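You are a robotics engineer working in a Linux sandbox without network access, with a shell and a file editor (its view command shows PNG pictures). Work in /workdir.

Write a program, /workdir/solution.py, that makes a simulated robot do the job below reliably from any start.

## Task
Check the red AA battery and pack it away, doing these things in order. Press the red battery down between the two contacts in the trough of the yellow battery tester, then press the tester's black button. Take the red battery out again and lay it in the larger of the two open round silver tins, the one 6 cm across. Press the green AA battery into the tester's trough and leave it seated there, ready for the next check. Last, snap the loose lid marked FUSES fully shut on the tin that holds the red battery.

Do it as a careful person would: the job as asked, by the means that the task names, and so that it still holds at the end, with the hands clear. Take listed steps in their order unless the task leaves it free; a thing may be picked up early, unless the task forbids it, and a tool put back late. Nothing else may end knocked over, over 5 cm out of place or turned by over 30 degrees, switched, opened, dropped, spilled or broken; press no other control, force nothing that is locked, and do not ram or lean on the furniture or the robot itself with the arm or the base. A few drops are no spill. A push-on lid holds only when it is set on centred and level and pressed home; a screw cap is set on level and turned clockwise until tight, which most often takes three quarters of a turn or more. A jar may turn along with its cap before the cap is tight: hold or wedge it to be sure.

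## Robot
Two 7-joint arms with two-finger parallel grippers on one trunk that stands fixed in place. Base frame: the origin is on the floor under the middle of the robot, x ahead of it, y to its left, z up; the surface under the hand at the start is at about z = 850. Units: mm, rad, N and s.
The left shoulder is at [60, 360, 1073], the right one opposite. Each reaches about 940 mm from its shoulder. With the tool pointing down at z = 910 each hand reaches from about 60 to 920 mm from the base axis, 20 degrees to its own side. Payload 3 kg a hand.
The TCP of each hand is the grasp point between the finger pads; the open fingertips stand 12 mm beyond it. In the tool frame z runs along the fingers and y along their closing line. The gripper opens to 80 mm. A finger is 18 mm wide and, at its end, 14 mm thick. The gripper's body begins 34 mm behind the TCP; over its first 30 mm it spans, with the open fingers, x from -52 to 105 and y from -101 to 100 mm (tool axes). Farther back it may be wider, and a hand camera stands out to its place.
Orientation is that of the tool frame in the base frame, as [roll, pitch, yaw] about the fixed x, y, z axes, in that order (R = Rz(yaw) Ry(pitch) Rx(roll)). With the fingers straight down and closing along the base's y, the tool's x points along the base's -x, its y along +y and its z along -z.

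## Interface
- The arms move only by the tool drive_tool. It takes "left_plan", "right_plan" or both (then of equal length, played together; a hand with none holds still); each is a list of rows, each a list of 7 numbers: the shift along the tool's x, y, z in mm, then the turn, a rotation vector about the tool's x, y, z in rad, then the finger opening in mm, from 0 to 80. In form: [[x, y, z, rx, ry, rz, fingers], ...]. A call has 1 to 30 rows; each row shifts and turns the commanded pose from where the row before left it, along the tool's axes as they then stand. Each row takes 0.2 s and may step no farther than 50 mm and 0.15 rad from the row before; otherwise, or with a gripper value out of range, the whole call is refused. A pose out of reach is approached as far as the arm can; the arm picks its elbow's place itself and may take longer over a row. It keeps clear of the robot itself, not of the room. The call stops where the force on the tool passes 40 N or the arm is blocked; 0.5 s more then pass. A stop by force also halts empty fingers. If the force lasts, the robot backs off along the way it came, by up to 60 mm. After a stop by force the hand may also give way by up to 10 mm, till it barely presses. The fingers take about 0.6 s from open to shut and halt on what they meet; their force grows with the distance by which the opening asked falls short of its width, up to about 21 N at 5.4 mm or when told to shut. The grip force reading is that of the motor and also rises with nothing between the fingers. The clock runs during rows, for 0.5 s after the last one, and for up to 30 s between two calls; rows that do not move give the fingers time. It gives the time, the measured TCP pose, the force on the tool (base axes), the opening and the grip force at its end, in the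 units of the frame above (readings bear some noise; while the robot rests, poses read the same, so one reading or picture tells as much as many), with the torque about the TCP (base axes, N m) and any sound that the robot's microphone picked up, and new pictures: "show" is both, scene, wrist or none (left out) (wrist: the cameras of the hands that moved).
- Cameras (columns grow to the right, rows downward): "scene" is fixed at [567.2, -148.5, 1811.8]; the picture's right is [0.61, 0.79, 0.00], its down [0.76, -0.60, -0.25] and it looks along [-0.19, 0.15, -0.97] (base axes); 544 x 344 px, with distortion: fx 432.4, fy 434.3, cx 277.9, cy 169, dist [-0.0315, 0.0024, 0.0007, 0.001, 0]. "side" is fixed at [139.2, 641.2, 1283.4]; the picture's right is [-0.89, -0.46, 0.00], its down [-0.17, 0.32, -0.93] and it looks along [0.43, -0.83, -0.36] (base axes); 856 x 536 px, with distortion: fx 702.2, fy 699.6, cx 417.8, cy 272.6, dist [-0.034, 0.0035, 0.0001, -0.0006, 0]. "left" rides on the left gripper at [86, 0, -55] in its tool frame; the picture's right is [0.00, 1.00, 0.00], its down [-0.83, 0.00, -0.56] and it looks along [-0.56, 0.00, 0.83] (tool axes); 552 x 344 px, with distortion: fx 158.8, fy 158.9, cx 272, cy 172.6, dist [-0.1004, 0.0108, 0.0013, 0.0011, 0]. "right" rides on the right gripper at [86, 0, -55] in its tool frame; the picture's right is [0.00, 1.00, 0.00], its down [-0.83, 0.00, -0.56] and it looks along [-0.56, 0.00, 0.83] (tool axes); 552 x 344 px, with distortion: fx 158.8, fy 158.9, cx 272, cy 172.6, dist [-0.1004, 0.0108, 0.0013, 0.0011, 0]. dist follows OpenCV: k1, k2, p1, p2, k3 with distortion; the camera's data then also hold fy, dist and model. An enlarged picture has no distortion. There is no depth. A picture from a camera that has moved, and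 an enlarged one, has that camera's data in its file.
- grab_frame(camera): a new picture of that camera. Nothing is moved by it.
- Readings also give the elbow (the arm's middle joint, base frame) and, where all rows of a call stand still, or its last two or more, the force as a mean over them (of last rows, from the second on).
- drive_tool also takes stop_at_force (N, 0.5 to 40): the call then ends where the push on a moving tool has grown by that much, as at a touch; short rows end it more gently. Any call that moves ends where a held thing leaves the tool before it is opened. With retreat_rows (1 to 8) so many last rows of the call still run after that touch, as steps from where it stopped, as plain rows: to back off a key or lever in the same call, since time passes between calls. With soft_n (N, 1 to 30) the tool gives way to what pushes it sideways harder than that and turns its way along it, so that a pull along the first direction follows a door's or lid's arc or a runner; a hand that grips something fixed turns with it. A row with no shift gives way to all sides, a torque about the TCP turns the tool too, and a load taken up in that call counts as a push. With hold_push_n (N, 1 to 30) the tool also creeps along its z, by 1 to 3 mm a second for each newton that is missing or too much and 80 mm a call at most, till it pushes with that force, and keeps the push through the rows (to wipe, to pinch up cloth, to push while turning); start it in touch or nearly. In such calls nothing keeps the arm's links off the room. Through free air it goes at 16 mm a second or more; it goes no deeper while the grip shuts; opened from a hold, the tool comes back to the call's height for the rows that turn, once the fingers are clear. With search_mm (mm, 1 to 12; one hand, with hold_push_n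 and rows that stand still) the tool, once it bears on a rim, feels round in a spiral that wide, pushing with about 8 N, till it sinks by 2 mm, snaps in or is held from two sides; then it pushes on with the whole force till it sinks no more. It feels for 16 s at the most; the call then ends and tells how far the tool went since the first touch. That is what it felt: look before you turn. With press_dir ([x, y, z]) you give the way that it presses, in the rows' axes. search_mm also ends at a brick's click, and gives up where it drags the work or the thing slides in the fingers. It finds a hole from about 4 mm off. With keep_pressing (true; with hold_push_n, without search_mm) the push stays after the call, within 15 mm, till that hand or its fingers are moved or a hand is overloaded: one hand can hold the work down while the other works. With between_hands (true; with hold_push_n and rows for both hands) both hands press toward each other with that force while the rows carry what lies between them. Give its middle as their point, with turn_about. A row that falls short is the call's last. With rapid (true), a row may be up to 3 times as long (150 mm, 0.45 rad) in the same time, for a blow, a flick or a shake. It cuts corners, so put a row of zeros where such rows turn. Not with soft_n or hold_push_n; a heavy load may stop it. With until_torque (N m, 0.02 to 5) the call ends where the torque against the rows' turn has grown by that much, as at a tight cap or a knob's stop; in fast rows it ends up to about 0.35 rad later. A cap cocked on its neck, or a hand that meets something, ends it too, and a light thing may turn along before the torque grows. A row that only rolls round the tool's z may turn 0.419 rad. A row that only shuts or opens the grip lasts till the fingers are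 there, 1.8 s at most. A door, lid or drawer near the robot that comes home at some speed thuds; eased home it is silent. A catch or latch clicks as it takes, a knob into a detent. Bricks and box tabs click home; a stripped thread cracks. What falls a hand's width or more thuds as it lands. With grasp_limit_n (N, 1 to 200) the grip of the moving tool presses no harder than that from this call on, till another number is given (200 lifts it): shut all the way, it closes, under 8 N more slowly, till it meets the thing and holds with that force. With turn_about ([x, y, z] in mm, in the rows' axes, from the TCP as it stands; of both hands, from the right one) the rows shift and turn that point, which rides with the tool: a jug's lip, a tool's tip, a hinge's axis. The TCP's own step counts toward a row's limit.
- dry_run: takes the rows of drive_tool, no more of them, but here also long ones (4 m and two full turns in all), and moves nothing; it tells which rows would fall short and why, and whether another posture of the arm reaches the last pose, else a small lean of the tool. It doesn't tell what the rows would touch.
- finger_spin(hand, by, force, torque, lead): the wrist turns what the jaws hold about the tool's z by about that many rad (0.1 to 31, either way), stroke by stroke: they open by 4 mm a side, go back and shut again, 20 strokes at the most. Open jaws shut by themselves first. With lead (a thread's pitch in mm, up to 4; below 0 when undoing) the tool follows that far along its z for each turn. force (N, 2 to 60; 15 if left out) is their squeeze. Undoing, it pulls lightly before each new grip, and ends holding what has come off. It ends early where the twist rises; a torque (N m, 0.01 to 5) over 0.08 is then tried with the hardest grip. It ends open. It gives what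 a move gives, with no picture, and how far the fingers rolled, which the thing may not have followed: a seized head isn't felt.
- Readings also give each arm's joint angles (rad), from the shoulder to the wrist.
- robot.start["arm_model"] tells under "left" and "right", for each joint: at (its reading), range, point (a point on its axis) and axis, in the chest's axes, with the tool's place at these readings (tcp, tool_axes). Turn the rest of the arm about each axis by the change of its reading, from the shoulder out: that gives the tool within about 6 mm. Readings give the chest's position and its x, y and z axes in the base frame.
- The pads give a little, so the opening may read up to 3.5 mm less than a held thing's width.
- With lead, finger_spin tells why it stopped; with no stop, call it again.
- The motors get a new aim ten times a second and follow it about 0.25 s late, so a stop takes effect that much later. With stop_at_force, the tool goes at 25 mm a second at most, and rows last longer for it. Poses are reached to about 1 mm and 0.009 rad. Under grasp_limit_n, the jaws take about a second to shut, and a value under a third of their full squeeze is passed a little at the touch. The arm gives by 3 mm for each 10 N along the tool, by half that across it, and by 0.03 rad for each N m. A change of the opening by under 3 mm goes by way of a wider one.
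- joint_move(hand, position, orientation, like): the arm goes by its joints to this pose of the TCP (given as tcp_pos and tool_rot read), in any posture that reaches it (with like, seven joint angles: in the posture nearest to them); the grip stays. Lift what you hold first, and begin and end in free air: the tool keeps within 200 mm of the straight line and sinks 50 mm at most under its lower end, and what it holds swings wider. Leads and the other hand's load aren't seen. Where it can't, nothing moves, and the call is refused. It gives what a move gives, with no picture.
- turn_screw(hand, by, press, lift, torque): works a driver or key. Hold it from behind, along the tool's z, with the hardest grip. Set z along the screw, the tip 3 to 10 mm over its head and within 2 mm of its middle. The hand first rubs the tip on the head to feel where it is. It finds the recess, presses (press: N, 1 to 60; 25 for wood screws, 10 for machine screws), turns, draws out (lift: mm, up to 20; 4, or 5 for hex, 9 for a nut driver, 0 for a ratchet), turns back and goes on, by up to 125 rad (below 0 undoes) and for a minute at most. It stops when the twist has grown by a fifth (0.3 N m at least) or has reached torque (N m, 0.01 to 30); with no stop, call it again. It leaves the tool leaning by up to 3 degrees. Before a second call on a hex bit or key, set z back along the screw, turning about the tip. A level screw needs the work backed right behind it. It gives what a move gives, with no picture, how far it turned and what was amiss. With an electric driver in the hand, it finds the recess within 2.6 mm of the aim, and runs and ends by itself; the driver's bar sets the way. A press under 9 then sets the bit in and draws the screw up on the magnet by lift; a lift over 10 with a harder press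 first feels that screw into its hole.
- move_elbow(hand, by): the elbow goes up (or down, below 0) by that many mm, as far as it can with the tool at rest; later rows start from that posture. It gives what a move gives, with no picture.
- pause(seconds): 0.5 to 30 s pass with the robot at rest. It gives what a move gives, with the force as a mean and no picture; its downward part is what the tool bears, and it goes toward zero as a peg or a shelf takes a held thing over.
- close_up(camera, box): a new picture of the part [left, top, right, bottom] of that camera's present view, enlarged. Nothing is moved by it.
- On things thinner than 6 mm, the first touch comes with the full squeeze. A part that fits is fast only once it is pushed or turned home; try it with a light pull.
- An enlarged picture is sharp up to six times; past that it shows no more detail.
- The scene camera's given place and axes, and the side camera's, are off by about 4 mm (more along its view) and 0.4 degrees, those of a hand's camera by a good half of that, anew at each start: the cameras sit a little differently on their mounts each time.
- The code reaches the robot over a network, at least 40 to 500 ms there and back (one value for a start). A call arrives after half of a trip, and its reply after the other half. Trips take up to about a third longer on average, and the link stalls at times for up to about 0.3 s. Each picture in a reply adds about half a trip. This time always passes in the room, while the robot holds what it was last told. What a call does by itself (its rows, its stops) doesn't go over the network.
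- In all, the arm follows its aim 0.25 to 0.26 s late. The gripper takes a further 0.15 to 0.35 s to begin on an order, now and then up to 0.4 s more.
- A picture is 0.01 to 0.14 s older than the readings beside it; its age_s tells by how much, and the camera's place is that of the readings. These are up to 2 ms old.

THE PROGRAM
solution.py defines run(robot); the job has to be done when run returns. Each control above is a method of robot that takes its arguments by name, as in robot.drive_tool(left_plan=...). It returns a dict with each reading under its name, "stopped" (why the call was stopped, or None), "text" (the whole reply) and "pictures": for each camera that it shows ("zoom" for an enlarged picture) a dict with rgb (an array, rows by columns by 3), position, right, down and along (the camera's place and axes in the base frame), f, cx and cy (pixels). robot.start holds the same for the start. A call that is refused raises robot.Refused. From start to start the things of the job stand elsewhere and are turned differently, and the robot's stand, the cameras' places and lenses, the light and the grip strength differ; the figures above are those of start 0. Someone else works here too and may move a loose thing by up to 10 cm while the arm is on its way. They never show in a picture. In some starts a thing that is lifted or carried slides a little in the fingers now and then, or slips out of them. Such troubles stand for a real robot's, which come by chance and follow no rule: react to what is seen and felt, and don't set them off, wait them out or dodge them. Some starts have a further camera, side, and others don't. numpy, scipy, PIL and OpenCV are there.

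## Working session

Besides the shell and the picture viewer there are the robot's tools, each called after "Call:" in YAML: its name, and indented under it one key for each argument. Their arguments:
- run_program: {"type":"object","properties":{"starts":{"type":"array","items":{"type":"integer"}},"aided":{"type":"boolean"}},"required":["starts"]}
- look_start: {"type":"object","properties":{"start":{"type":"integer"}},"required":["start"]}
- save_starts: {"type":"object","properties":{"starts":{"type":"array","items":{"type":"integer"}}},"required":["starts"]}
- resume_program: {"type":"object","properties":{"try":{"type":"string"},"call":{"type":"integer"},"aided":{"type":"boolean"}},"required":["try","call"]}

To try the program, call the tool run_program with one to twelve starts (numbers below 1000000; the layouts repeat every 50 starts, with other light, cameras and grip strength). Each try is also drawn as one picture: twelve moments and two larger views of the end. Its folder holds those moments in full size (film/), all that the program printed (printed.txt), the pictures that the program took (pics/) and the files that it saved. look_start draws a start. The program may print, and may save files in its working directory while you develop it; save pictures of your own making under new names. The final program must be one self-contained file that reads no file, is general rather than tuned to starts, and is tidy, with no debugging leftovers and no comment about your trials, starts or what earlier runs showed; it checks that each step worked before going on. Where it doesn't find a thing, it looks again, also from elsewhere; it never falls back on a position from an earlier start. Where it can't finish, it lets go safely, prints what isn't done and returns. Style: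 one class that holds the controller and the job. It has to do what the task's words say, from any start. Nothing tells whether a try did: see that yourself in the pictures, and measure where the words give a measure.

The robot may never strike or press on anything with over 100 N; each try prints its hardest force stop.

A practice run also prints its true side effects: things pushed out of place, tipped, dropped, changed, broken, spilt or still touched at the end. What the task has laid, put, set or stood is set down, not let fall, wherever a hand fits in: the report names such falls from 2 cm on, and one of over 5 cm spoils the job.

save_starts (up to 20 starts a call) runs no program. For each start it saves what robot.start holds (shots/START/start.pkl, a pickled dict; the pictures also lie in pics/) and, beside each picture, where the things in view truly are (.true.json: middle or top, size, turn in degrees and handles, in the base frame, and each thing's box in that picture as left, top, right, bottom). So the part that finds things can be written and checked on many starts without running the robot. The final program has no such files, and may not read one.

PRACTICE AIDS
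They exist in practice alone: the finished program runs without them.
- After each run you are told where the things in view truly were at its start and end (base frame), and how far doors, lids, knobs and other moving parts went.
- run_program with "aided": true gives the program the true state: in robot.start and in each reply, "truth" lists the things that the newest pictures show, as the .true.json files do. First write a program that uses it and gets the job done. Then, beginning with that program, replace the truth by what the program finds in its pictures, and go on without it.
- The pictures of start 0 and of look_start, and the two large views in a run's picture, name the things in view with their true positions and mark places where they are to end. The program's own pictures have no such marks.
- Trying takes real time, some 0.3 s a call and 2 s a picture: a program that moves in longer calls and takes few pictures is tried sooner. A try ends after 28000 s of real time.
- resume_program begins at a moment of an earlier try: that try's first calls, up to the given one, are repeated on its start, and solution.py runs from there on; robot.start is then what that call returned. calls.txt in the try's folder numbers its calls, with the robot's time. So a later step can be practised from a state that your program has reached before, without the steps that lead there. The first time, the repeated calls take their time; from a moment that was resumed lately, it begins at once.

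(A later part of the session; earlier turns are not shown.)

```bash
cd /workdir && sed -n 420,800p dev/main.py
```

```text
    def looks_like(self, name, view, pose):
        """Tell the dial by its case, the lid from the tin by its label, and a battery from thinner things."""
        if name == "tester":
            return self.yellow_case(view, pose) > 0.15
        return self.reads_fuses(view, pose) == (name == "lid") if name in DISCS else pose[6] > -1.2

    def scan(self, name, camera):
        """Look for a thing in a camera's whole field, checking the likeliest places enlarged."""
        view = self.make_view(self.call("grab_frame", camera=camera)["pictures"][camera], camera)
        centre, half, cell = np.array([500, 0, self.table + 15]), 600, 1.5
        if name in DISCS:
            image = self.tinted(view, "silver")
            spots, scores = self.match(view, image, name, [np.r_[centre, UP, 0]], half, cell)
            scores -= 0.15
        else:
            tint, level, blur = PATCHES[name]
            spots = grid(centre, half, cell)
            mask = (self.sample(view, self.tinted(view, tint), spots) > level).astype(np.float32)
            scores = gaussian_filter(mask, blur) - gaussian_filter(mask, 2.5 * blur) - 0.05
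        nearest = np.minimum(*(apart(spots, self.shoulder(hand)) for hand in SIDE))
        reachable = (nearest < REACH + 40) & (spots[..., 0] > 250)
        peaks = (scores == maximum_filter(scores, 31)) & (scores > 0) & reachable
        for spot in spots[peaks][np.argsort(-scores[peaks])[:5]]:
            pose, edges = self.sight(name, spot, afresh=True, camera=camera)
            if pose is not None:
                self.known[name], self.last_view[name] = pose, edges["view"]
                return True
        return False

    def lookouts(self):
        """Give one camera after another to search with, moving to new viewpoints in between."""
        yield self.hand
        height = self.carry_height() if self.held else self.table + 190
        here = self.within_reach(np.r_[self.aim[self.hand][0][:2], height], 40)
        for turn in (0, -2, 2):
            self.travel(here, self.middle_yaw(here) + turn, opening=None if self.held else 80)
            yield self.hand
        if self.held:
            return
        for hand in (self.hand, OTHER[self.hand]):
            self.use(hand)
            for ahead, aside in ((500, 100), (500, 380), (700, 220)):
                self.travel(np.array([ahead, aside * SIDE[hand], self.table + 220]), 0, opening=80)
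                yield hand

    def place(self, name):
        """A thing's pose as last seen; it is searched for if it has been lost."""
        found = name in self.known or any(self.scan(name, camera) for camera in self.lookouts())
        require(found, f"{name}: not found")
        return self.known[name]

    def refresh(self, name):
        """Measure a thing again where it was, and forget it if it is gone. Tells whether it has stayed."""
        before = self.known.pop(name)
        pose, edges = self.sight(name, before)
        if pose is None:
            return False
        self.known[name], self.last_view[name] = pose, edges["view"]
        return apart(pose, before) < 5

    def approach(self, name, stance, opening=None):
        """Go to the stance that belongs to a thing's pose, following the thing if it has been moved."""
        for _ in range(4):
            self.travel(*stance(self.place(name)), opening=opening)
            if self.refresh(name):
                return self.known[name]
        raise RuntimeError(f"{name}: not where it was seen")

    def locate(self, name, goal=None):
        """Find a battery or the lid, with its height and tilt, from two viewpoints above it."""
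        for turn in (0, -1.4, 1.2, -2.4):
            self.choose_hand(name, goal)
            pose, traces = self.known.pop(name), []
            yaw = bearing(pose[:3] - self.shoulder()) + turn * SIDE[self.hand]
            above = np.r_[pose[:2], self.table + VIEW_HEIGHT] + 55 * heading(yaw)
            for aside in (-28, 28):
                self.travel(self.within_reach(above + aside * heading(yaw + np.pi / 2), 10), yaw, opening=80)
                seen, edges = self.sight(name, pose) if traces else (None, None)
                if seen is None:
                    seen, edges = self.sight(name, pose, afresh=True)
                if seen is None or traces and seen[3:6] @ pose[3:6] < 0:
                    break
                pose, traces = seen, traces + [edges]
            else:
                spread = np.array(LOOKS[name]["spread"])
                pose = self.fit(name, pose, traces, 3 * spread, 10)
                pose, traces, share = self.refine(name, pose, traces, spread, (2, 1))
                if share > min(0.55, *LOOKS[name]["shares"]) and pose[2] > self.table + 3:
                    pose[2] = max(pose[2], self.table + min(LOOKS[name]["levels"]))
                    self.known[name], self.last_view[name] = pose, traces[0]["view"]
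                    return pose
        raise RuntimeError(f"{name}: not seen clearly")

    def calibrate(self):
        """Work out how the hand's camera really sits, from views of the tester's dial."""
        dial, traces = self.place("tester"), []
        outward = bearing(dial[:3] - self.shoulder())
        for turn, height in ((0.6, 170), (-0.3, 80), (-1.2, 70), (-2.4, 55)):
            position = self.within_reach(dial[:3] - 40 * heading(outward) + height * UP, 10)
            self.travel(position, outward + turn * SIDE[self.hand], opening=80)
            pose, edges = self.sight("tester", dial, afresh=not traces)
            if pose is None:
                del self.known["tester"]
                raise RuntimeError("tester: not where it was seen")
            dial, traces = pose, traces + [edges]

        def solve(height_spread):
            spread = np.array([3, 3, 3, 0.006, 0.006, 0.006, 20, 20, height_spread, 0.1, 0.1, 0, 0.05])
            guess = np.r_[np.zeros(6), dial[:2], self.table + DIAL_HEIGHT, dial[3:6], 0]

            def errors(change):
                mount, pose = np.split(guess + change * spread, [6])
                gaps = [self.gaps("tester", pose, edges, self.remount(edges["view"], mount))[edges["good"]]
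                        for edges in traces]
                return np.concatenate(gaps + [change])

            result = least_squares(errors, np.zeros(13), method="lm")
            mount, pose = np.split(guess + result.x * spread, [6])
            self.known["tester"] = np.r_[pose[:3], unit(pose[3:6]), 0]
            require(np.std(result.fun[:-13]) < 0.5, "tester: it moved while it was being measured")
            return mount

        if not self.table_felt:
            solve(20)
            self.feel_table()
        self.mount[self.hand] = solve(0)

    def feel_table(self):
        """Take the table's height from a light touch on a bare corner of the tester's top."""
        spot = self.on_tester(SHELF + [0, -18, FINGERTIP])
        self.travel(spot + 20 * UP, self.easy_yaw(spot, bearing(self.known["tester"][3:6])), opening=0)
        require(self.touch(spot - 12 * UP, 2.5), "tester: its top was not felt")
        self.table = self.tool()[0][2] - FINGERTIP - SHELF[2] - DIAL_HEIGHT
        self.table_felt = True
        self.shift(20 * UP)

    def on_tester(self, offset, tester=None):
        """The place in the room of a place on the tester."""
        tester = self.place("tester") if tester is None else tester
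        return tester[:3] + offset @ np.array([tester[3:6], np.cross(UP, tester[3:6]), UP])

    def room(self, name, points):
        """How far points lie outside the tester, the tin or the lid, as seen from above."""
        if name in DISCS:
            return apart(points, self.known[name]) - LID_RADIUS
        across = self.known[name][3:6]
        offsets = (points - self.on_tester(CASE_MIDDLE)) @ np.array([across, np.cross(UP, across)]).T
        return (np.abs(offsets) - CASE_HALF).max(-1)

    def neighbours(self, battery):
        """The things that stand close beside a battery, measured again."""
        near = [name for name in self.known if name not in BATTERIES and 0 < self.room(name, battery[:3]) < 40]
        for name in near:
            self.refresh(name)
        return [name for name in near if name in self.known]

    def in_trough(self, battery):
        """Whether a battery lies between the tester's contacts; it has some play there."""
        across = self.place("tester")[3:6]
        axes = np.array([across, np.cross(UP, across), UP])
        offset = axes @ (battery[:3] - self.on_tester(SEAT))
        aligned = np.abs(axes @ battery[3:6]) < (0.2, 2, 0.12)
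        return np.abs(offset[:2]).max() < 6 and offset[2] < 3.5 and aligned.all()

    def in_tin(self, battery):
        """Whether a battery, just located, lies flat on the floor of the tin."""
        if battery[2] > self.table + TIN_FLOOR + BATTERY_RADIUS + 4 or abs(battery[5]) > 0.12:
            return False
        tin, edges = self.sight("tin", battery, afresh=True)
        if tin is None:
            return False
        self.known["tin"], self.last_view["tin"] = tin, edges["view"]
        return apart(battery, tin) < 17

    def on_tin(self, lid):
        """Whether the lid lies over the tin's rim well enough to be pressed."""
        level = np.hypot(*lid[3:5]) < 0.22 and abs(lid[2] - self.table - SHUT_HEIGHT) < 5
        return level and apart(lid, self.known.get("tin", lid)) < 18

    def clear_yaw(self, name, beyond=0):
        """A yaw at which the open fingers, and the lid held beyond a round thing, are over bare table."""
        centre, view = self.known[name][:3], self.last_view[name]
        outward = bearing(centre - self.shoulder())
        circle = np.array([heading(yaw) for yaw in np.arange(0, 2 * np.pi, 0.1)])
        around = centre + np.vstack([radius * circle for radius in (45, 55, 65)])
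        images = [self.tinted(view, tint) for tint in ("silver", "red", "yellow")]
        bare = [np.nanmedian(self.sample(view, image, around)) for image in images]
        finger = [(ahead, aside) for ahead in range(-14, 15, 4) for aside in range(39, 64, 4)]
        lid = [(ahead, aside) for ahead in range(40, beyond + 32, 6) for aside in range(-30, 31, 10)]
        zone = np.array(finger + [(ahead, -aside) for ahead, aside in finger] + lid)

        def cost(yaw):
            points = centre + zone @ [heading(yaw), heading(yaw + np.pi / 2)]
            unlike = [np.abs(self.sample(view, image, points) - usual) for image, usual in zip(images, bare)]
            stretch = apart(centre + beyond * heading(yaw), self.shoulder()) - REACH
            return np.mean(np.max(unlike, axis=0) > 0.5) + 0.02 * abs(yaw - outward) + max(stretch, 0)

        return min(outward + SIDE[self.hand] * np.arange(-2.4, 1.7, 0.2), key=cost)

    # ---------------------------------------------------------------- moving the arms

    def shoulder(self, hand=None):
        return np.array([60.0, 360.0 * SIDE[hand or self.hand], 0.0])

    def tool(self, hand=None):
        """The measured position and rotation of a hand."""
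        hand = hand or self.hand
        return (np.array(self.reading[f"{hand}_tcp_pos"], float),
                Rotation.from_euler("xyz", self.reading[f"{hand}_tool_rot"]))

    def width(self):
        return self.reading[f"{self.hand}_width"]

    def measured_stance(self):
        position, rotation = self.tool()
        lean = Rotation.align_vectors([rotation.apply(UP)], [-UP])[0]
        yaw = bearing((lean.inv() * rotation).apply([-1, 0, 0]))
        return position, self.easy_yaw(position, yaw, 2 * np.pi), lean.as_rotvec()

    def middle_yaw(self, position):
        """The yaw at which the wrist is in the middle of its range."""
        return bearing(position[:3] - self.shoulder()) - 0.79 * SIDE[self.hand]

    def easy_yaw(self, position, yaw, period=np.pi):
        """Of the yaws that differ by whole periods, the one that strains the wrist least."""
        middle = self.middle_yaw(position)
        return middle + (yaw - middle + period / 2) % period - period / 2

    def within_reach(self, position, margin):
        excess = max(apart(position, self.shoulder()) - REACH + margin, 0)
        return position - excess * heading(bearing(position - self.shoulder()))

    def drive(self, way, step, opening=None, rest=0, **options):
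        """Drive the hand through stances in one go. Tells whether it was stopped."""
        hand = self.hand
        self.opening[hand] = self.opening[hand] if opening is None else opening
        rows = []
        for begin, end in zip([self.aim[hand]] + way, way):
            shift, spin, tilt = (later - earlier for earlier, later in zip(begin, end))
            length, angle = np.linalg.norm(shift), abs(spin) + np.linalg.norm(tilt)
            count = int(max(length / step, angle / 0.145) + 0.999) or 1
            parts = np.linspace(0, 1, count + 1)
            turns = [orient(begin[1] + part * spin, begin[2] + part * tilt) for part in parts]
            rows += [np.r_[before.inv().apply(shift / count), (before.inv() * after).as_rotvec()]
                     for before, after in zip(turns, turns[1:])]
        rows = [[*map(float, row), float(self.opening[hand])] for row in rows + [np.zeros(6)] * rest]
        for first in range(0, len(rows), 30):
            self.reading = self.call("drive_tool", **{f"{hand}_plan": rows[first:first + 30]}, **options)
            if self.reading["stopped"]:
                break
        stopped = bool(self.reading["stopped"])

        # Rows are relative, so the commanded stance is tracked here and kept true to the readings.
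        position, rotation = self.tool()
        target, yaw, lean = way[-1]
        if (rotation * orient(yaw, lean).inv()).magnitude() > 0.015:
            self.aim[hand] = self.measured_stance()
        elif stopped or "hold_push_n" in options or np.linalg.norm(position - target) > 4:
            self.aim[hand] = position, yaw, lean
        else:
            self.aim[hand] = target + 0.3 * (position - target), yaw, lean
        if self.held and self.width() < self.held["width"] - 5:
            name, self.held = self.held["name"], None
            raise RuntimeError(f"{name}: slipped out of the fingers")
        return stopped

    def move(self, *way, step=20, opening=None):
        """Move through free air and make sure of arriving."""
        way = list(way)
        for _ in range(3):
            require(not self.drive(way, step, opening, rest=1), self.reading["stopped"])
            if np.linalg.norm(self.tool()[0] - way[-1][0]) <= 4:
                return
            way = way[-1:]
        raise RuntimeError(f"{self.hand} hand: it can't get to {np.round(way[-1][0])}")

    def shift(self, offset):
        position, yaw, lean = self.aim[self.hand]
        self.move((position + offset, yaw, lean), step=12)

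    def travel(self, target, yaw, lean=UPRIGHT, via=(), opening=None):
        """Go up, across and down to a stance; a carried thing is kept low and moved gently."""
        position, *attitude = self.aim[self.hand]
        safe = self.carry_height() if self.held else self.table + CLEAR_HEIGHT
        way = [(np.r_[position[:2], safe], *attitude)] if position[2] < safe - 3 else []
        way += [(np.r_[place[:2], max(target[2], safe)], yaw, lean) for place in (*via, target)]
        if target[2] < safe - 0.1:
            way.append((target, yaw, lean))
        self.move(*way, step=20 if self.held else 45, opening=opening)

    def touch(self, target, force):
        """Feel toward a position, slowly at the last. Tells whether the hand met something."""
        position, yaw, lean = self.aim[self.hand]
        backs = np.arange(min(np.linalg.norm(target - position), 16.5) // 1.5, -1, -1) * 1.5
        way = [(target + back * unit(position - target), yaw, lean) for back in backs]
        return self.drive(way, 3, stop_at_force=force)

    def push(self, force, seconds):
        """Press along the fingers with a force. Gives the height of the fingertips over the table."""
        self.drive([self.aim[self.hand]], 3, rest=round(seconds / 0.2), hold_push_n=force)
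        return self.tool()[0][2] - FINGERTIP - self.table

    def fingers(self, opening):
        """Open or shut the fingers on the spot. Tells whether they were halted by a force stop."""
        return self.drive([self.aim[self.hand]], 3, opening)

    def park(self, hand):
        """Put an empty hand well out of the other's way."""
        self.hand = hand
        rest = np.array([390, 560 * SIDE[hand], self.table + 240])
        if np.linalg.norm(self.aim[hand][0] - rest) > 20:
            self.travel(rest, 0)

    def use(self, hand):
        self.park(OTHER[hand])
        self.hand = hand

    def choose_hand(self, name, goal):
        """Change to a calibrated hand that reaches a thing and, if one does, its goal too."""
        places = [self.place(name)]
        if goal in self.known:
            places.append(self.on_tester(SEAT) if goal == "tester" else self.known[goal])

        def cost(hand):
            distances = np.array([apart(place, self.shoulder(hand)) for place in places])
            excess = np.maximum(distances - REACH + 25, 0)
            return 10 * excess[0] + excess.sum() + (hand != self.hand) + distances[0] / 1e4

        hand = min(SIDE, key=cost)
        self.use(hand)
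        if hand not in self.mount:
            self.calibrate()

    # ---------------------------------------------------------------- holding things

    def grasp(self, name, pose, width):
        """Shut the fingers on a thing and note how it lies between them."""
        if self.tool()[0][2] < self.table + FINGERTIP + 0.6:
            # Fingertips that rest on the table would scrape over it as they shut.
            self.shift(1.5 * UP)
        opening = self.opening[self.hand]
        if self.fingers(0) or abs(self.width() - width) >= 4:
            self.fingers(opening)
            raise RuntimeError(f"{name}: the fingers missed it")
        self.known.pop(name, None)
        self.held = {"name": name, "width": self.width(), "gap": LID_GAP if name == "lid" else BATTERY_GAP}
        self.note_hold(pose)

    def note_hold(self, pose):
        position, rotation = self.tool()
        self.held.update(offset=rotation.inv().apply(pose[:3] - position) * [1, 0, 1],
                         direction=rotation.inv().apply(pose[3:6]))

    def carry_height(self):
        """The hand's height at which the lowest point of the held thing passes over the work."""
        height, direction = self.table + self.held["gap"] + self.held["offset"][2], self.held["direction"]
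        if self.held["name"] == "lid":
            return height + LID_HEIGHT + LID_RADIUS * np.hypot(*direction[:2])
        return height + BATTERY_RADIUS + BATTERY_HALF * abs(direction[2])

    def held_pose(self):
        position, rotation = self.tool()
        return np.r_[position + rotation.apply(self.held["offset"]), rotation.apply(self.held["direction"]), 0]

    def check_hold(self):
        """Measure how the held thing lies in the fingers now, since it may have slid."""
        name, before = self.held["name"], self.held_pose()
        pose, edges = self.sight(name, before)
        require(pose is not None, f"{name}: it lies askew in the fingers")
        if name in BATTERIES:
            # A battery slides toward the fingertips, so follow the line of sight back to below its place.
            eye, ahead = edges["view"]["eye"], self.tool()[1].apply([1, 0, 0])
            pose[:3] = eye + (pose[:3] - eye) * ((before[:3] - eye) @ ahead) / ((pose[:3] - eye) @ ahead)
        self.note_hold(pose)

    def holding_at(self, point, yaw, lean=UPRIGHT):
        """The stance that brings the held thing's point to a place."""
        return point - orient(yaw, lean).apply(self.held["offset"]), yaw, lean

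    def holding_over(self, place, yaw, lean=UPRIGHT):
        """The stance that carries the held thing over a place."""
```

```bash
cd /workdir && sed -n 800,1170p dev/main.py
```

```text
        """The stance that carries the held thing over a place."""
        return np.r_[self.holding_at(place[:3], yaw, lean)[0][:2], self.carry_height()], yaw, lean

    def release(self, play):
        """Open the fingers a little and draw them straight back, noting where the thing is left."""
        name, opening = self.held["name"], self.held["width"] + play
        self.known[name], self.held = self.held_pose(), None
        self.fingers(opening)
        self.shift(self.tool()[1].apply([0, 0, -30]))

    def set_down(self, surface, yaw):
        """Carry the held thing to a place on a level surface and lower it till it rests there."""
        height = LID_HEIGHT if self.held["name"] == "lid" else BATTERY_RADIUS
        self.travel(*self.holding_over(surface, yaw))
        felt = self.touch(self.holding_at(surface + (height - OVERTRAVEL) * UP, yaw)[0], 2)
        require(felt, "nothing was felt under the held thing")

    def to_shelf(self):
        """Rest the held battery on the tester's top, along the trough, keeping the fingers off the button."""
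        shelf, across = self.on_tester(SHELF), self.known["tester"][3:6]
        lengthwise = abs(self.held["direction"][1]) < 0.7
        yaw, run = self.easy_yaw(shelf, bearing(across) + lengthwise * np.pi / 2), np.cross(UP, across)
        self.set_down(shelf + max(orient(yaw, UPRIGHT).apply(self.held["offset"]) @ run, 0) * run, yaw)

    def let_go(self):
        """After a setback, put down what is held where it is safe, and lift the hand clear."""
        def put_back():
            origin = self.origin.get(self.held["name"])
            if self.held["name"] in BATTERIES and (origin is None or apart(origin, self.shoulder()) > REACH):
                self.to_shelf()
            else:
                require(origin is not None, "there is no place for the lid")
                place = self.within_reach(np.r_[origin[:2], self.table], 0)
                self.set_down(place, self.easy_yaw(place, origin[2]))
            self.release(6)

        def lower_here():
            self.touch(np.r_[self.aim[self.hand][0][:2], self.table + FINGERTIP], 2)
            self.release(6)

        def open_up():
            self.held = None
            self.lift_clear()

        for way_out in (put_back, lower_here, open_up):
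            try:
                if self.held or way_out is open_up:
                    way_out()
            except self.setbacks as setback:
                print(f"Setback while letting go: {setback}")

    def lift_clear(self):
        """Raise the empty hand with its fingers open."""
        for _ in range(3):
            position, yaw, lean = self.aim[self.hand]
            clear = np.r_[position[:2], max(position[2], self.table + CLEAR_HEIGHT)]
            if not self.drive([(clear, yaw, lean)], 15, max(self.opening[self.hand], 20)):
                return

    # ---------------------------------------------------------------- the batteries

    def trough_attitude(self, tester):
        """The yaw and lean at which the fingers fit into the trough."""
        yaw = self.easy_yaw(tester, bearing(tester[3:6]) + np.pi / 2)
        return yaw, -TROUGH_LEAN * np.cross(UP, tester[3:6])

    def is_seated(self, battery):
        """Whether a battery, just located, is in the trough of the tester as it stands now."""
        if battery[2] < self.table + DIAL_HEIGHT + SEAT[2] - 7:
            return False
        if "tester" in self.known:
            self.refresh("tester")
        return self.in_trough(battery)

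    def free_grips(self, battery, neighbours):
        """The grips for which there is room round a level battery, the best first.

        It is taken by its middle if it can be, else by its two ends or by its sides near one end.
        A grip is a point, the way in which the finger pads run, and the width between them.
        """
        axis = heading(bearing(battery[3:6]))
        kinds = [(axis, 2 * BATTERY_RADIUS, (0,), 1)]
        for sign in (-1, 1):
            kinds += [(sign * np.cross(UP, axis), 2 * BATTERY_HALF, (3, 5, 7, 9), 0),
                      (sign * axis, 2 * BATTERY_RADIUS, (15, 18, 21, 24), 0)]
        grips = []
        for run, width, shifts, bonus in kinds:
            closing = np.cross(UP, run)
            tips = np.array([ahead * run + sign * (width / 2 + GRIP_PLAY + out) * closing
                             for ahead in np.linspace(-0.5, 0.5, 7) * FINGER_WIDTH
                             for out in np.linspace(0, FINGER_THICKNESS, 5) for sign in (-1, 1)])
            options = []
            for shift, aside in product(shifts, np.linspace(-4.5, 4.5, 19)):
                point = battery[:3] + shift * run + aside * closing
                rooms = [self.room(name, point + tips).min() for name in neighbours]
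                room = min(3, GRIP_PLAY - abs(aside), *rooms)
                if room > -1:
                    options.append((room + bonus - 0.05 * (shift + abs(aside)), point, run, width))
            grips += sorted(options, key=lambda option: -option[0])[:1]
        return [grip[1:] for grip in sorted(grips, key=lambda grip: -grip[0])]

    def take_battery(self, name, battery):
        """Pick up a located battery, ending with a deep, level and central grip on it."""
        axis, seated, neighbours = battery[3:6], self.is_seated(battery), self.neighbours(battery)
        lean, play = UPRIGHT, GRIP_PLAY
        if seated:
            # The fingers reach deepest in the trough's middle, and roll the battery there as they shut.
            yaw, lean = self.trough_attitude(self.known["tester"])
            seat, run, play = self.on_tester(SEAT), heading(yaw), GRIP_PLAY - 1
            battery = np.r_[seat + (battery[:3] - seat) @ run * run, np.sign(axis @ run) * run, 0]
            grips = [(battery[:3], run, 2 * BATTERY_RADIUS)]
        elif abs(axis[2]) > 0.12:
            grips = [(battery[:3] + 12 * np.sign(axis[2]) * axis, axis, 2 * BATTERY_RADIUS)]
        else:
            grips = self.free_grips(battery, neighbours)
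        for point, run, width in grips:
            yaw = self.easy_yaw(self.known["tester"] if seated else point, bearing(run))
            along = orient(yaw, lean).apply(UP)
            self.travel(point - 52 * along, yaw, lean, opening=width + 2 * play)
            toward_camera = battery[:3] - np.outer((15, 25, 35), heading(yaw))
            hidden = any(self.room(neighbour, toward_camera).min() < 0 for neighbour in neighbours)
            require(hidden or self.refresh(name), f"{name}: it has been moved")
            self.touch(point + (GRIP_DEPTH - FINGERTIP) * along, 2)
            if (self.tool()[0] - point) @ along + FINGERTIP > -1.5:
                break
            self.shift(-30 * along)
        else:
            raise RuntimeError(f"{name}: the fingers don't fit round it")
        if battery[2] < self.table + BATTERY_RADIUS + 2.5 and apart(point, battery) < 2:
            self.origin[name] = np.r_[battery[:2], yaw]
        self.grasp(name, battery, width - 1)
        if not self.holds_firmly():
            self.held["gap"] = SHELF_GAP if seated else BATTERY_GAP
            self.grip_deeper(name)

    def holds_firmly(self):
        (along, _, depth), direction = self.held["offset"], self.held["direction"]
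        return abs(along) < 5 and depth < FINGERTIP - 1.5 and np.hypot(*direction[1:]) < 0.09

    def grip_deeper(self, name):
        """Rest a battery that only the fingertips hold on the tester's top, and take it properly."""
        self.to_shelf()
        (along, _, _), direction = self.held["offset"], self.held["direction"]
        if abs(along) > 4 or np.hypot(*direction[1:]) > 0.09:
            self.release(6)
            raise RuntimeError(f"{name}: put down to be taken afresh")
        battery, self.held = self.held_pose(), None
        battery[2] = self.on_tester(SHELF)[2] + BATTERY_RADIUS
        self.fingers(17.5)
        self.touch(np.r_[self.aim[self.hand][0][:2], battery[2] + FINGERTIP - GRIP_DEPTH], 3)
        self.grasp(name, battery, 2 * BATTERY_RADIUS - 1)
        self.check_hold()
        require(self.holds_firmly(), f"{name}: the grip on it is poor")

    def lower_battery(self, point, yaw, lean, above, tolerance):
        """Lower the held battery onto a place, aiming by a last look at how it lies in the fingers."""
        name = self.held["name"]
        for nudge in (0, 2, -2):
            aim = point + nudge * heading(yaw)
            self.move(self.holding_at(aim + (above + 1) * UP, yaw, lean))
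            self.check_hold()
            require(np.hypot(*self.held["direction"][1:]) < 0.12, f"{name}: it has tipped in the fingers")
            self.move(self.holding_at(aim + above * UP, yaw, lean))
            felt = self.touch(self.holding_at(aim - OVERTRAVEL * UP, yaw, lean)[0], 2.5)
            require(felt, f"{name}: nothing was felt under it")
            if self.held_pose()[2] < point[2] + tolerance:
                self.shift(0.8 * UP)
                self.release(5.5)
                return
        raise RuntimeError(f"{name}: it didn't go in")

    def hand_over_if_needed(self, name, place):
        """Leave the held battery on the tester for the other hand if its goal is out of reach."""
        if apart(place, self.shoulder()) > REACH + 5:
            self.to_shelf()
            self.release(6)
            raise RuntimeError(f"{name}: left for the other hand")

    def seat(self, name):
        """Put a battery between the tester's contacts and press it down."""
        def over_trough(tester):
            # It is brought in end first, so that it wouldn't roll off the tester's edge if it fell.
            seat, run = self.on_tester(SEAT, tester), np.cross(UP, tester[3:6])
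            away = self.tool()[0] - seat
            via = [seat + 70 * np.sign(away @ run) * run] if np.linalg.norm(away[:2]) > 50 else []
            return *self.holding_over(seat, *self.trough_attitude(tester)), via

        self.place("tester")
        self.take_battery(name, self.locate(name, "tester"))
        tester = self.approach("tester", over_trough)
        self.lower_battery(self.on_tester(SEAT), *self.trough_attitude(tester), above=16, tolerance=7.5)
        self.over_tester(SEAT + 45 * UP, name)
        top = self.on_tester(SEAT) + BATTERY_RADIUS * UP
        self.shift(top + (FINGERTIP + 8) * UP - self.aim[self.hand][0])
        require(self.touch(top + (FINGERTIP - OVERTRAVEL) * UP, 3), f"{name}: it was not felt in the trough")
        height = self.push(10, 1.6)
        self.shift(20 * UP)
        require(abs(self.table + height - top[2]) < 1.5, f"{name}: it is not down in the trough")

    def over_tester(self, offset, name):
        """Bring the shut fingers over a place on the tester, and see that a battery is in the trough."""
        def stance(tester):
            return self.on_tester(offset, tester), self.trough_attitude(tester)[0]

        self.approach("tester", stance, opening=0)
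        battery, _ = self.sight(name, np.r_[self.on_tester(SEAT), self.known[name][3:]])
        require(battery is not None and self.in_trough(battery), f"{name}: it is not in the trough")
        self.known[name] = battery

    def test_red(self):
        """Seat the red battery and press the tester's button home."""
        self.seat("red")
        self.over_tester(BUTTON + 45 * UP, "red")
        button = self.on_tester(BUTTON)
        self.shift(button + (FINGERTIP + 3) * UP - self.aim[self.hand][0])
        height = self.push(8, 2.4)
        self.shift(25 * UP)
        require(abs(height - (button[2] - self.table - BUTTON_TRAVEL)) < 1.3, "the button didn't go down")

    def pack_red(self):
        """Take the red battery out of the tester and lay it in the large tin."""
        def over_tin(tin):
            # It keeps to the front of the bench for as long as it can, clear of the taller things behind.
            via = np.r_[min(tin[0], self.tool()[0][0]), tin[1]]
            return *self.holding_over(tin, yaw), [via] * int(apart(via, tin) > 30)

        self.place("tin")
        battery = self.locate("red", "tin")
        if self.in_tin(battery):
            return
        self.take_battery("red", battery)
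        self.hand_over_if_needed("red", self.place("tin"))
        yaw = self.easy_yaw(self.known["tin"], self.aim[self.hand][1], 2 * np.pi)
        tin = self.approach("tin", over_tin)
        floor = np.r_[tin[:2], self.table + TIN_FLOOR + BATTERY_RADIUS]
        self.lower_battery(floor, yaw, UPRIGHT, above=RIM_HEIGHT + 1, tolerance=3.5)
        require(self.in_tin(self.locate("red")), "red: it doesn't lie in the tin")

    # ---------------------------------------------------------------- the lid

    def take_lid(self, lid):
        """Pick up the located lid by its side."""
        tilted = np.hypot(*lid[3:5]) > 0.09
        yaw = self.easy_yaw(lid, bearing(lid[3:6])) if tilted else self.clear_yaw("lid")
        self.travel(lid[:3] + 52 * UP, yaw, opening=78)
        require(tilted or self.refresh("lid"), "lid: it has been moved")
        if lid[2] < self.table + LID_HEIGHT + 2.5:
            self.origin["lid"] = np.r_[lid[:2], yaw]
        self.touch(lid[:3] + (FINGERTIP - LID_HEIGHT + 2.2) * UP, 2.5)
        require(self.tool()[0][2] - FINGERTIP < lid[2] - 4, "lid: the fingers don't fit round it")
        self.grasp("lid", lid, 2 * LID_RADIUS)
        require(not tilted, "lid: put down to be taken afresh")

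    def hook_lid(self):
        """Hook the held lid's low edge behind the tin's rim, draw it against the rim and level it."""
        def beyond(tin):
            yaw = self.clear_yaw("tin", beyond=40)
            return self.holding_over(tin[:3] + 40 * heading(yaw), yaw)

        tin = self.approach("tin", beyond)
        view = self.last_view["tin"]
        if np.mean(self.sample(view, self.tinted(view, "red"), grid(tin[:3], 20, 1)) > 0.65) < 0.08:
            return False
        yaw = self.aim[self.hand][1]
        back = -heading(yaw)
        hinge = np.cross(UP, back)

        def stance(outside, tilt, below):
            """With the lid so tilted, its low edge is so far outside the rim and so far below it."""
            edge = tin[:3] + (RIM_RADIUS + 0.5 + outside) * back - below * UP
            top = edge + Rotation.from_rotvec(tilt * hinge).apply(LID_HEIGHT * UP - (RIM_RADIUS + 0.5) * back)
            return self.holding_at(top, yaw, (tilt - np.arcsin(self.held["direction"][0])) * hinge)

        self.check_hold()
        self.move(stance(6, HOOK_TILT, -10))
        self.check_hold()
        require(np.hypot(*self.held["direction"][:2]) < 0.14, "lid: it has tipped in the fingers")
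        way = [stance(6, HOOK_TILT, -8), stance(6, HOOK_TILT, 3.2), stance(-3, HOOK_TILT, 3.2)]
        way += [stance(-3 - 4 * part, HOOK_TILT * (1 - part), 3.2 + part) for part in np.linspace(0, 1, 8)[1:]]
        require(not self.drive(way, 2, stop_at_force=5) or self.snapped, "lid: it caught on the rim")
        felt = self.touch(self.aim[self.hand][0] - (5 + OVERTRAVEL) * UP, 4)
        require(felt, "lid: the tin was not felt under it")
        self.release(11)
        return True

    def shut_tin(self):
        """Set the lid on the tin and press it till it has snapped fully shut."""
        if "tin" not in self.known and self.locate("lid")[2] < self.table + LID_HEIGHT + 2.5:
            # The tin is searched for first, since the held lid hides much of the camera's field.
            self.place("tin")
        lid = self.locate("lid", "tin")
        self.snapped = self.snapped and abs(lid[2] - self.table - SHUT_HEIGHT) < 5
        if not self.snapped and (self.jammed or not self.on_tin(lid)):
            self.jammed = False
            self.take_lid(lid)
            if not self.hook_lid():
                self.let_go()
                self.pack_red()
                raise RuntimeError("red: it had to be laid in the tin again")
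            lid = self.locate("lid")
            require(self.snapped or self.on_tin(lid), "lid: it doesn't sit on the tin")
        self.travel(lid[:3] + (FINGERTIP + 8) * UP, self.aim[self.hand][1], opening=0)
        require(self.touch(lid[:3] + (FINGERTIP - OVERTRAVEL) * UP, 3), "lid: it was not felt on the tin")
        for force in (22, 30):
            height = self.push(force, 2.8)
            shut = self.snapped and height < SHUT_HEIGHT + 2
            if shut:
                break
        self.shift(30 * UP)
        self.jammed = not shut
        require(shut, "lid: it didn't snap shut")

    def confirm_green(self):
        """See that the green battery is still seated."""
        if not self.is_seated(self.locate("green")):
            self.seat("green")

    # ---------------------------------------------------------------- the job

    def survey(self):
        """Note what can be seen from where the hands stand, and begin with the hand nearer the red battery."""
        def nearer_hand(name):
            return min(SIDE, key=lambda hand: apart(self.known[name], self.shoulder(hand)))

        for name in LOOKS:
            for camera in SIDE:
                if name not in self.known or nearer_hand(name) == camera:
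                    self.scan(name, camera)
        self.use(nearer_hand("red") if "red" in self.known else self.hand)

    def achieve(self, step):
        """Try a step till it has worked. Tells whether it has."""
        for attempt in range(ATTEMPTS):
            if attempt == ATTEMPTS // 2:
                # What has been measured so far may be at fault, so it is all measured again.
                self.known.clear()
                self.mount.clear()
            try:
                step()
                return True
            except self.setbacks as setback:
                print(f"Setback: {setback}")
                self.let_go()
        return False

    def withdraw(self):
        for hand in (self.hand, OTHER[self.hand]):
            self.park(hand)

    def run(self):
        steps = [
            ("seat the red battery in the tester and press the button", self.test_red),
            ("lay the red battery in the large tin", self.pack_red),
            ("seat the green battery in the tester", lambda: self.seat("green")),
            ("snap the lid shut on the tin", self.shut_tin),
            ("confirm that the green battery is still seated", self.confirm_green),
        ]
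        self.achieve(self.survey)
        while steps and self.achieve(steps[0][1]):
            print(f"Done: {steps.pop(0)[0]}")
        for words, _ in steps:
            print(f"NOT done: {words}")
        self.achieve(self.withdraw)


def run(robot):
    Job(robot).run()
```

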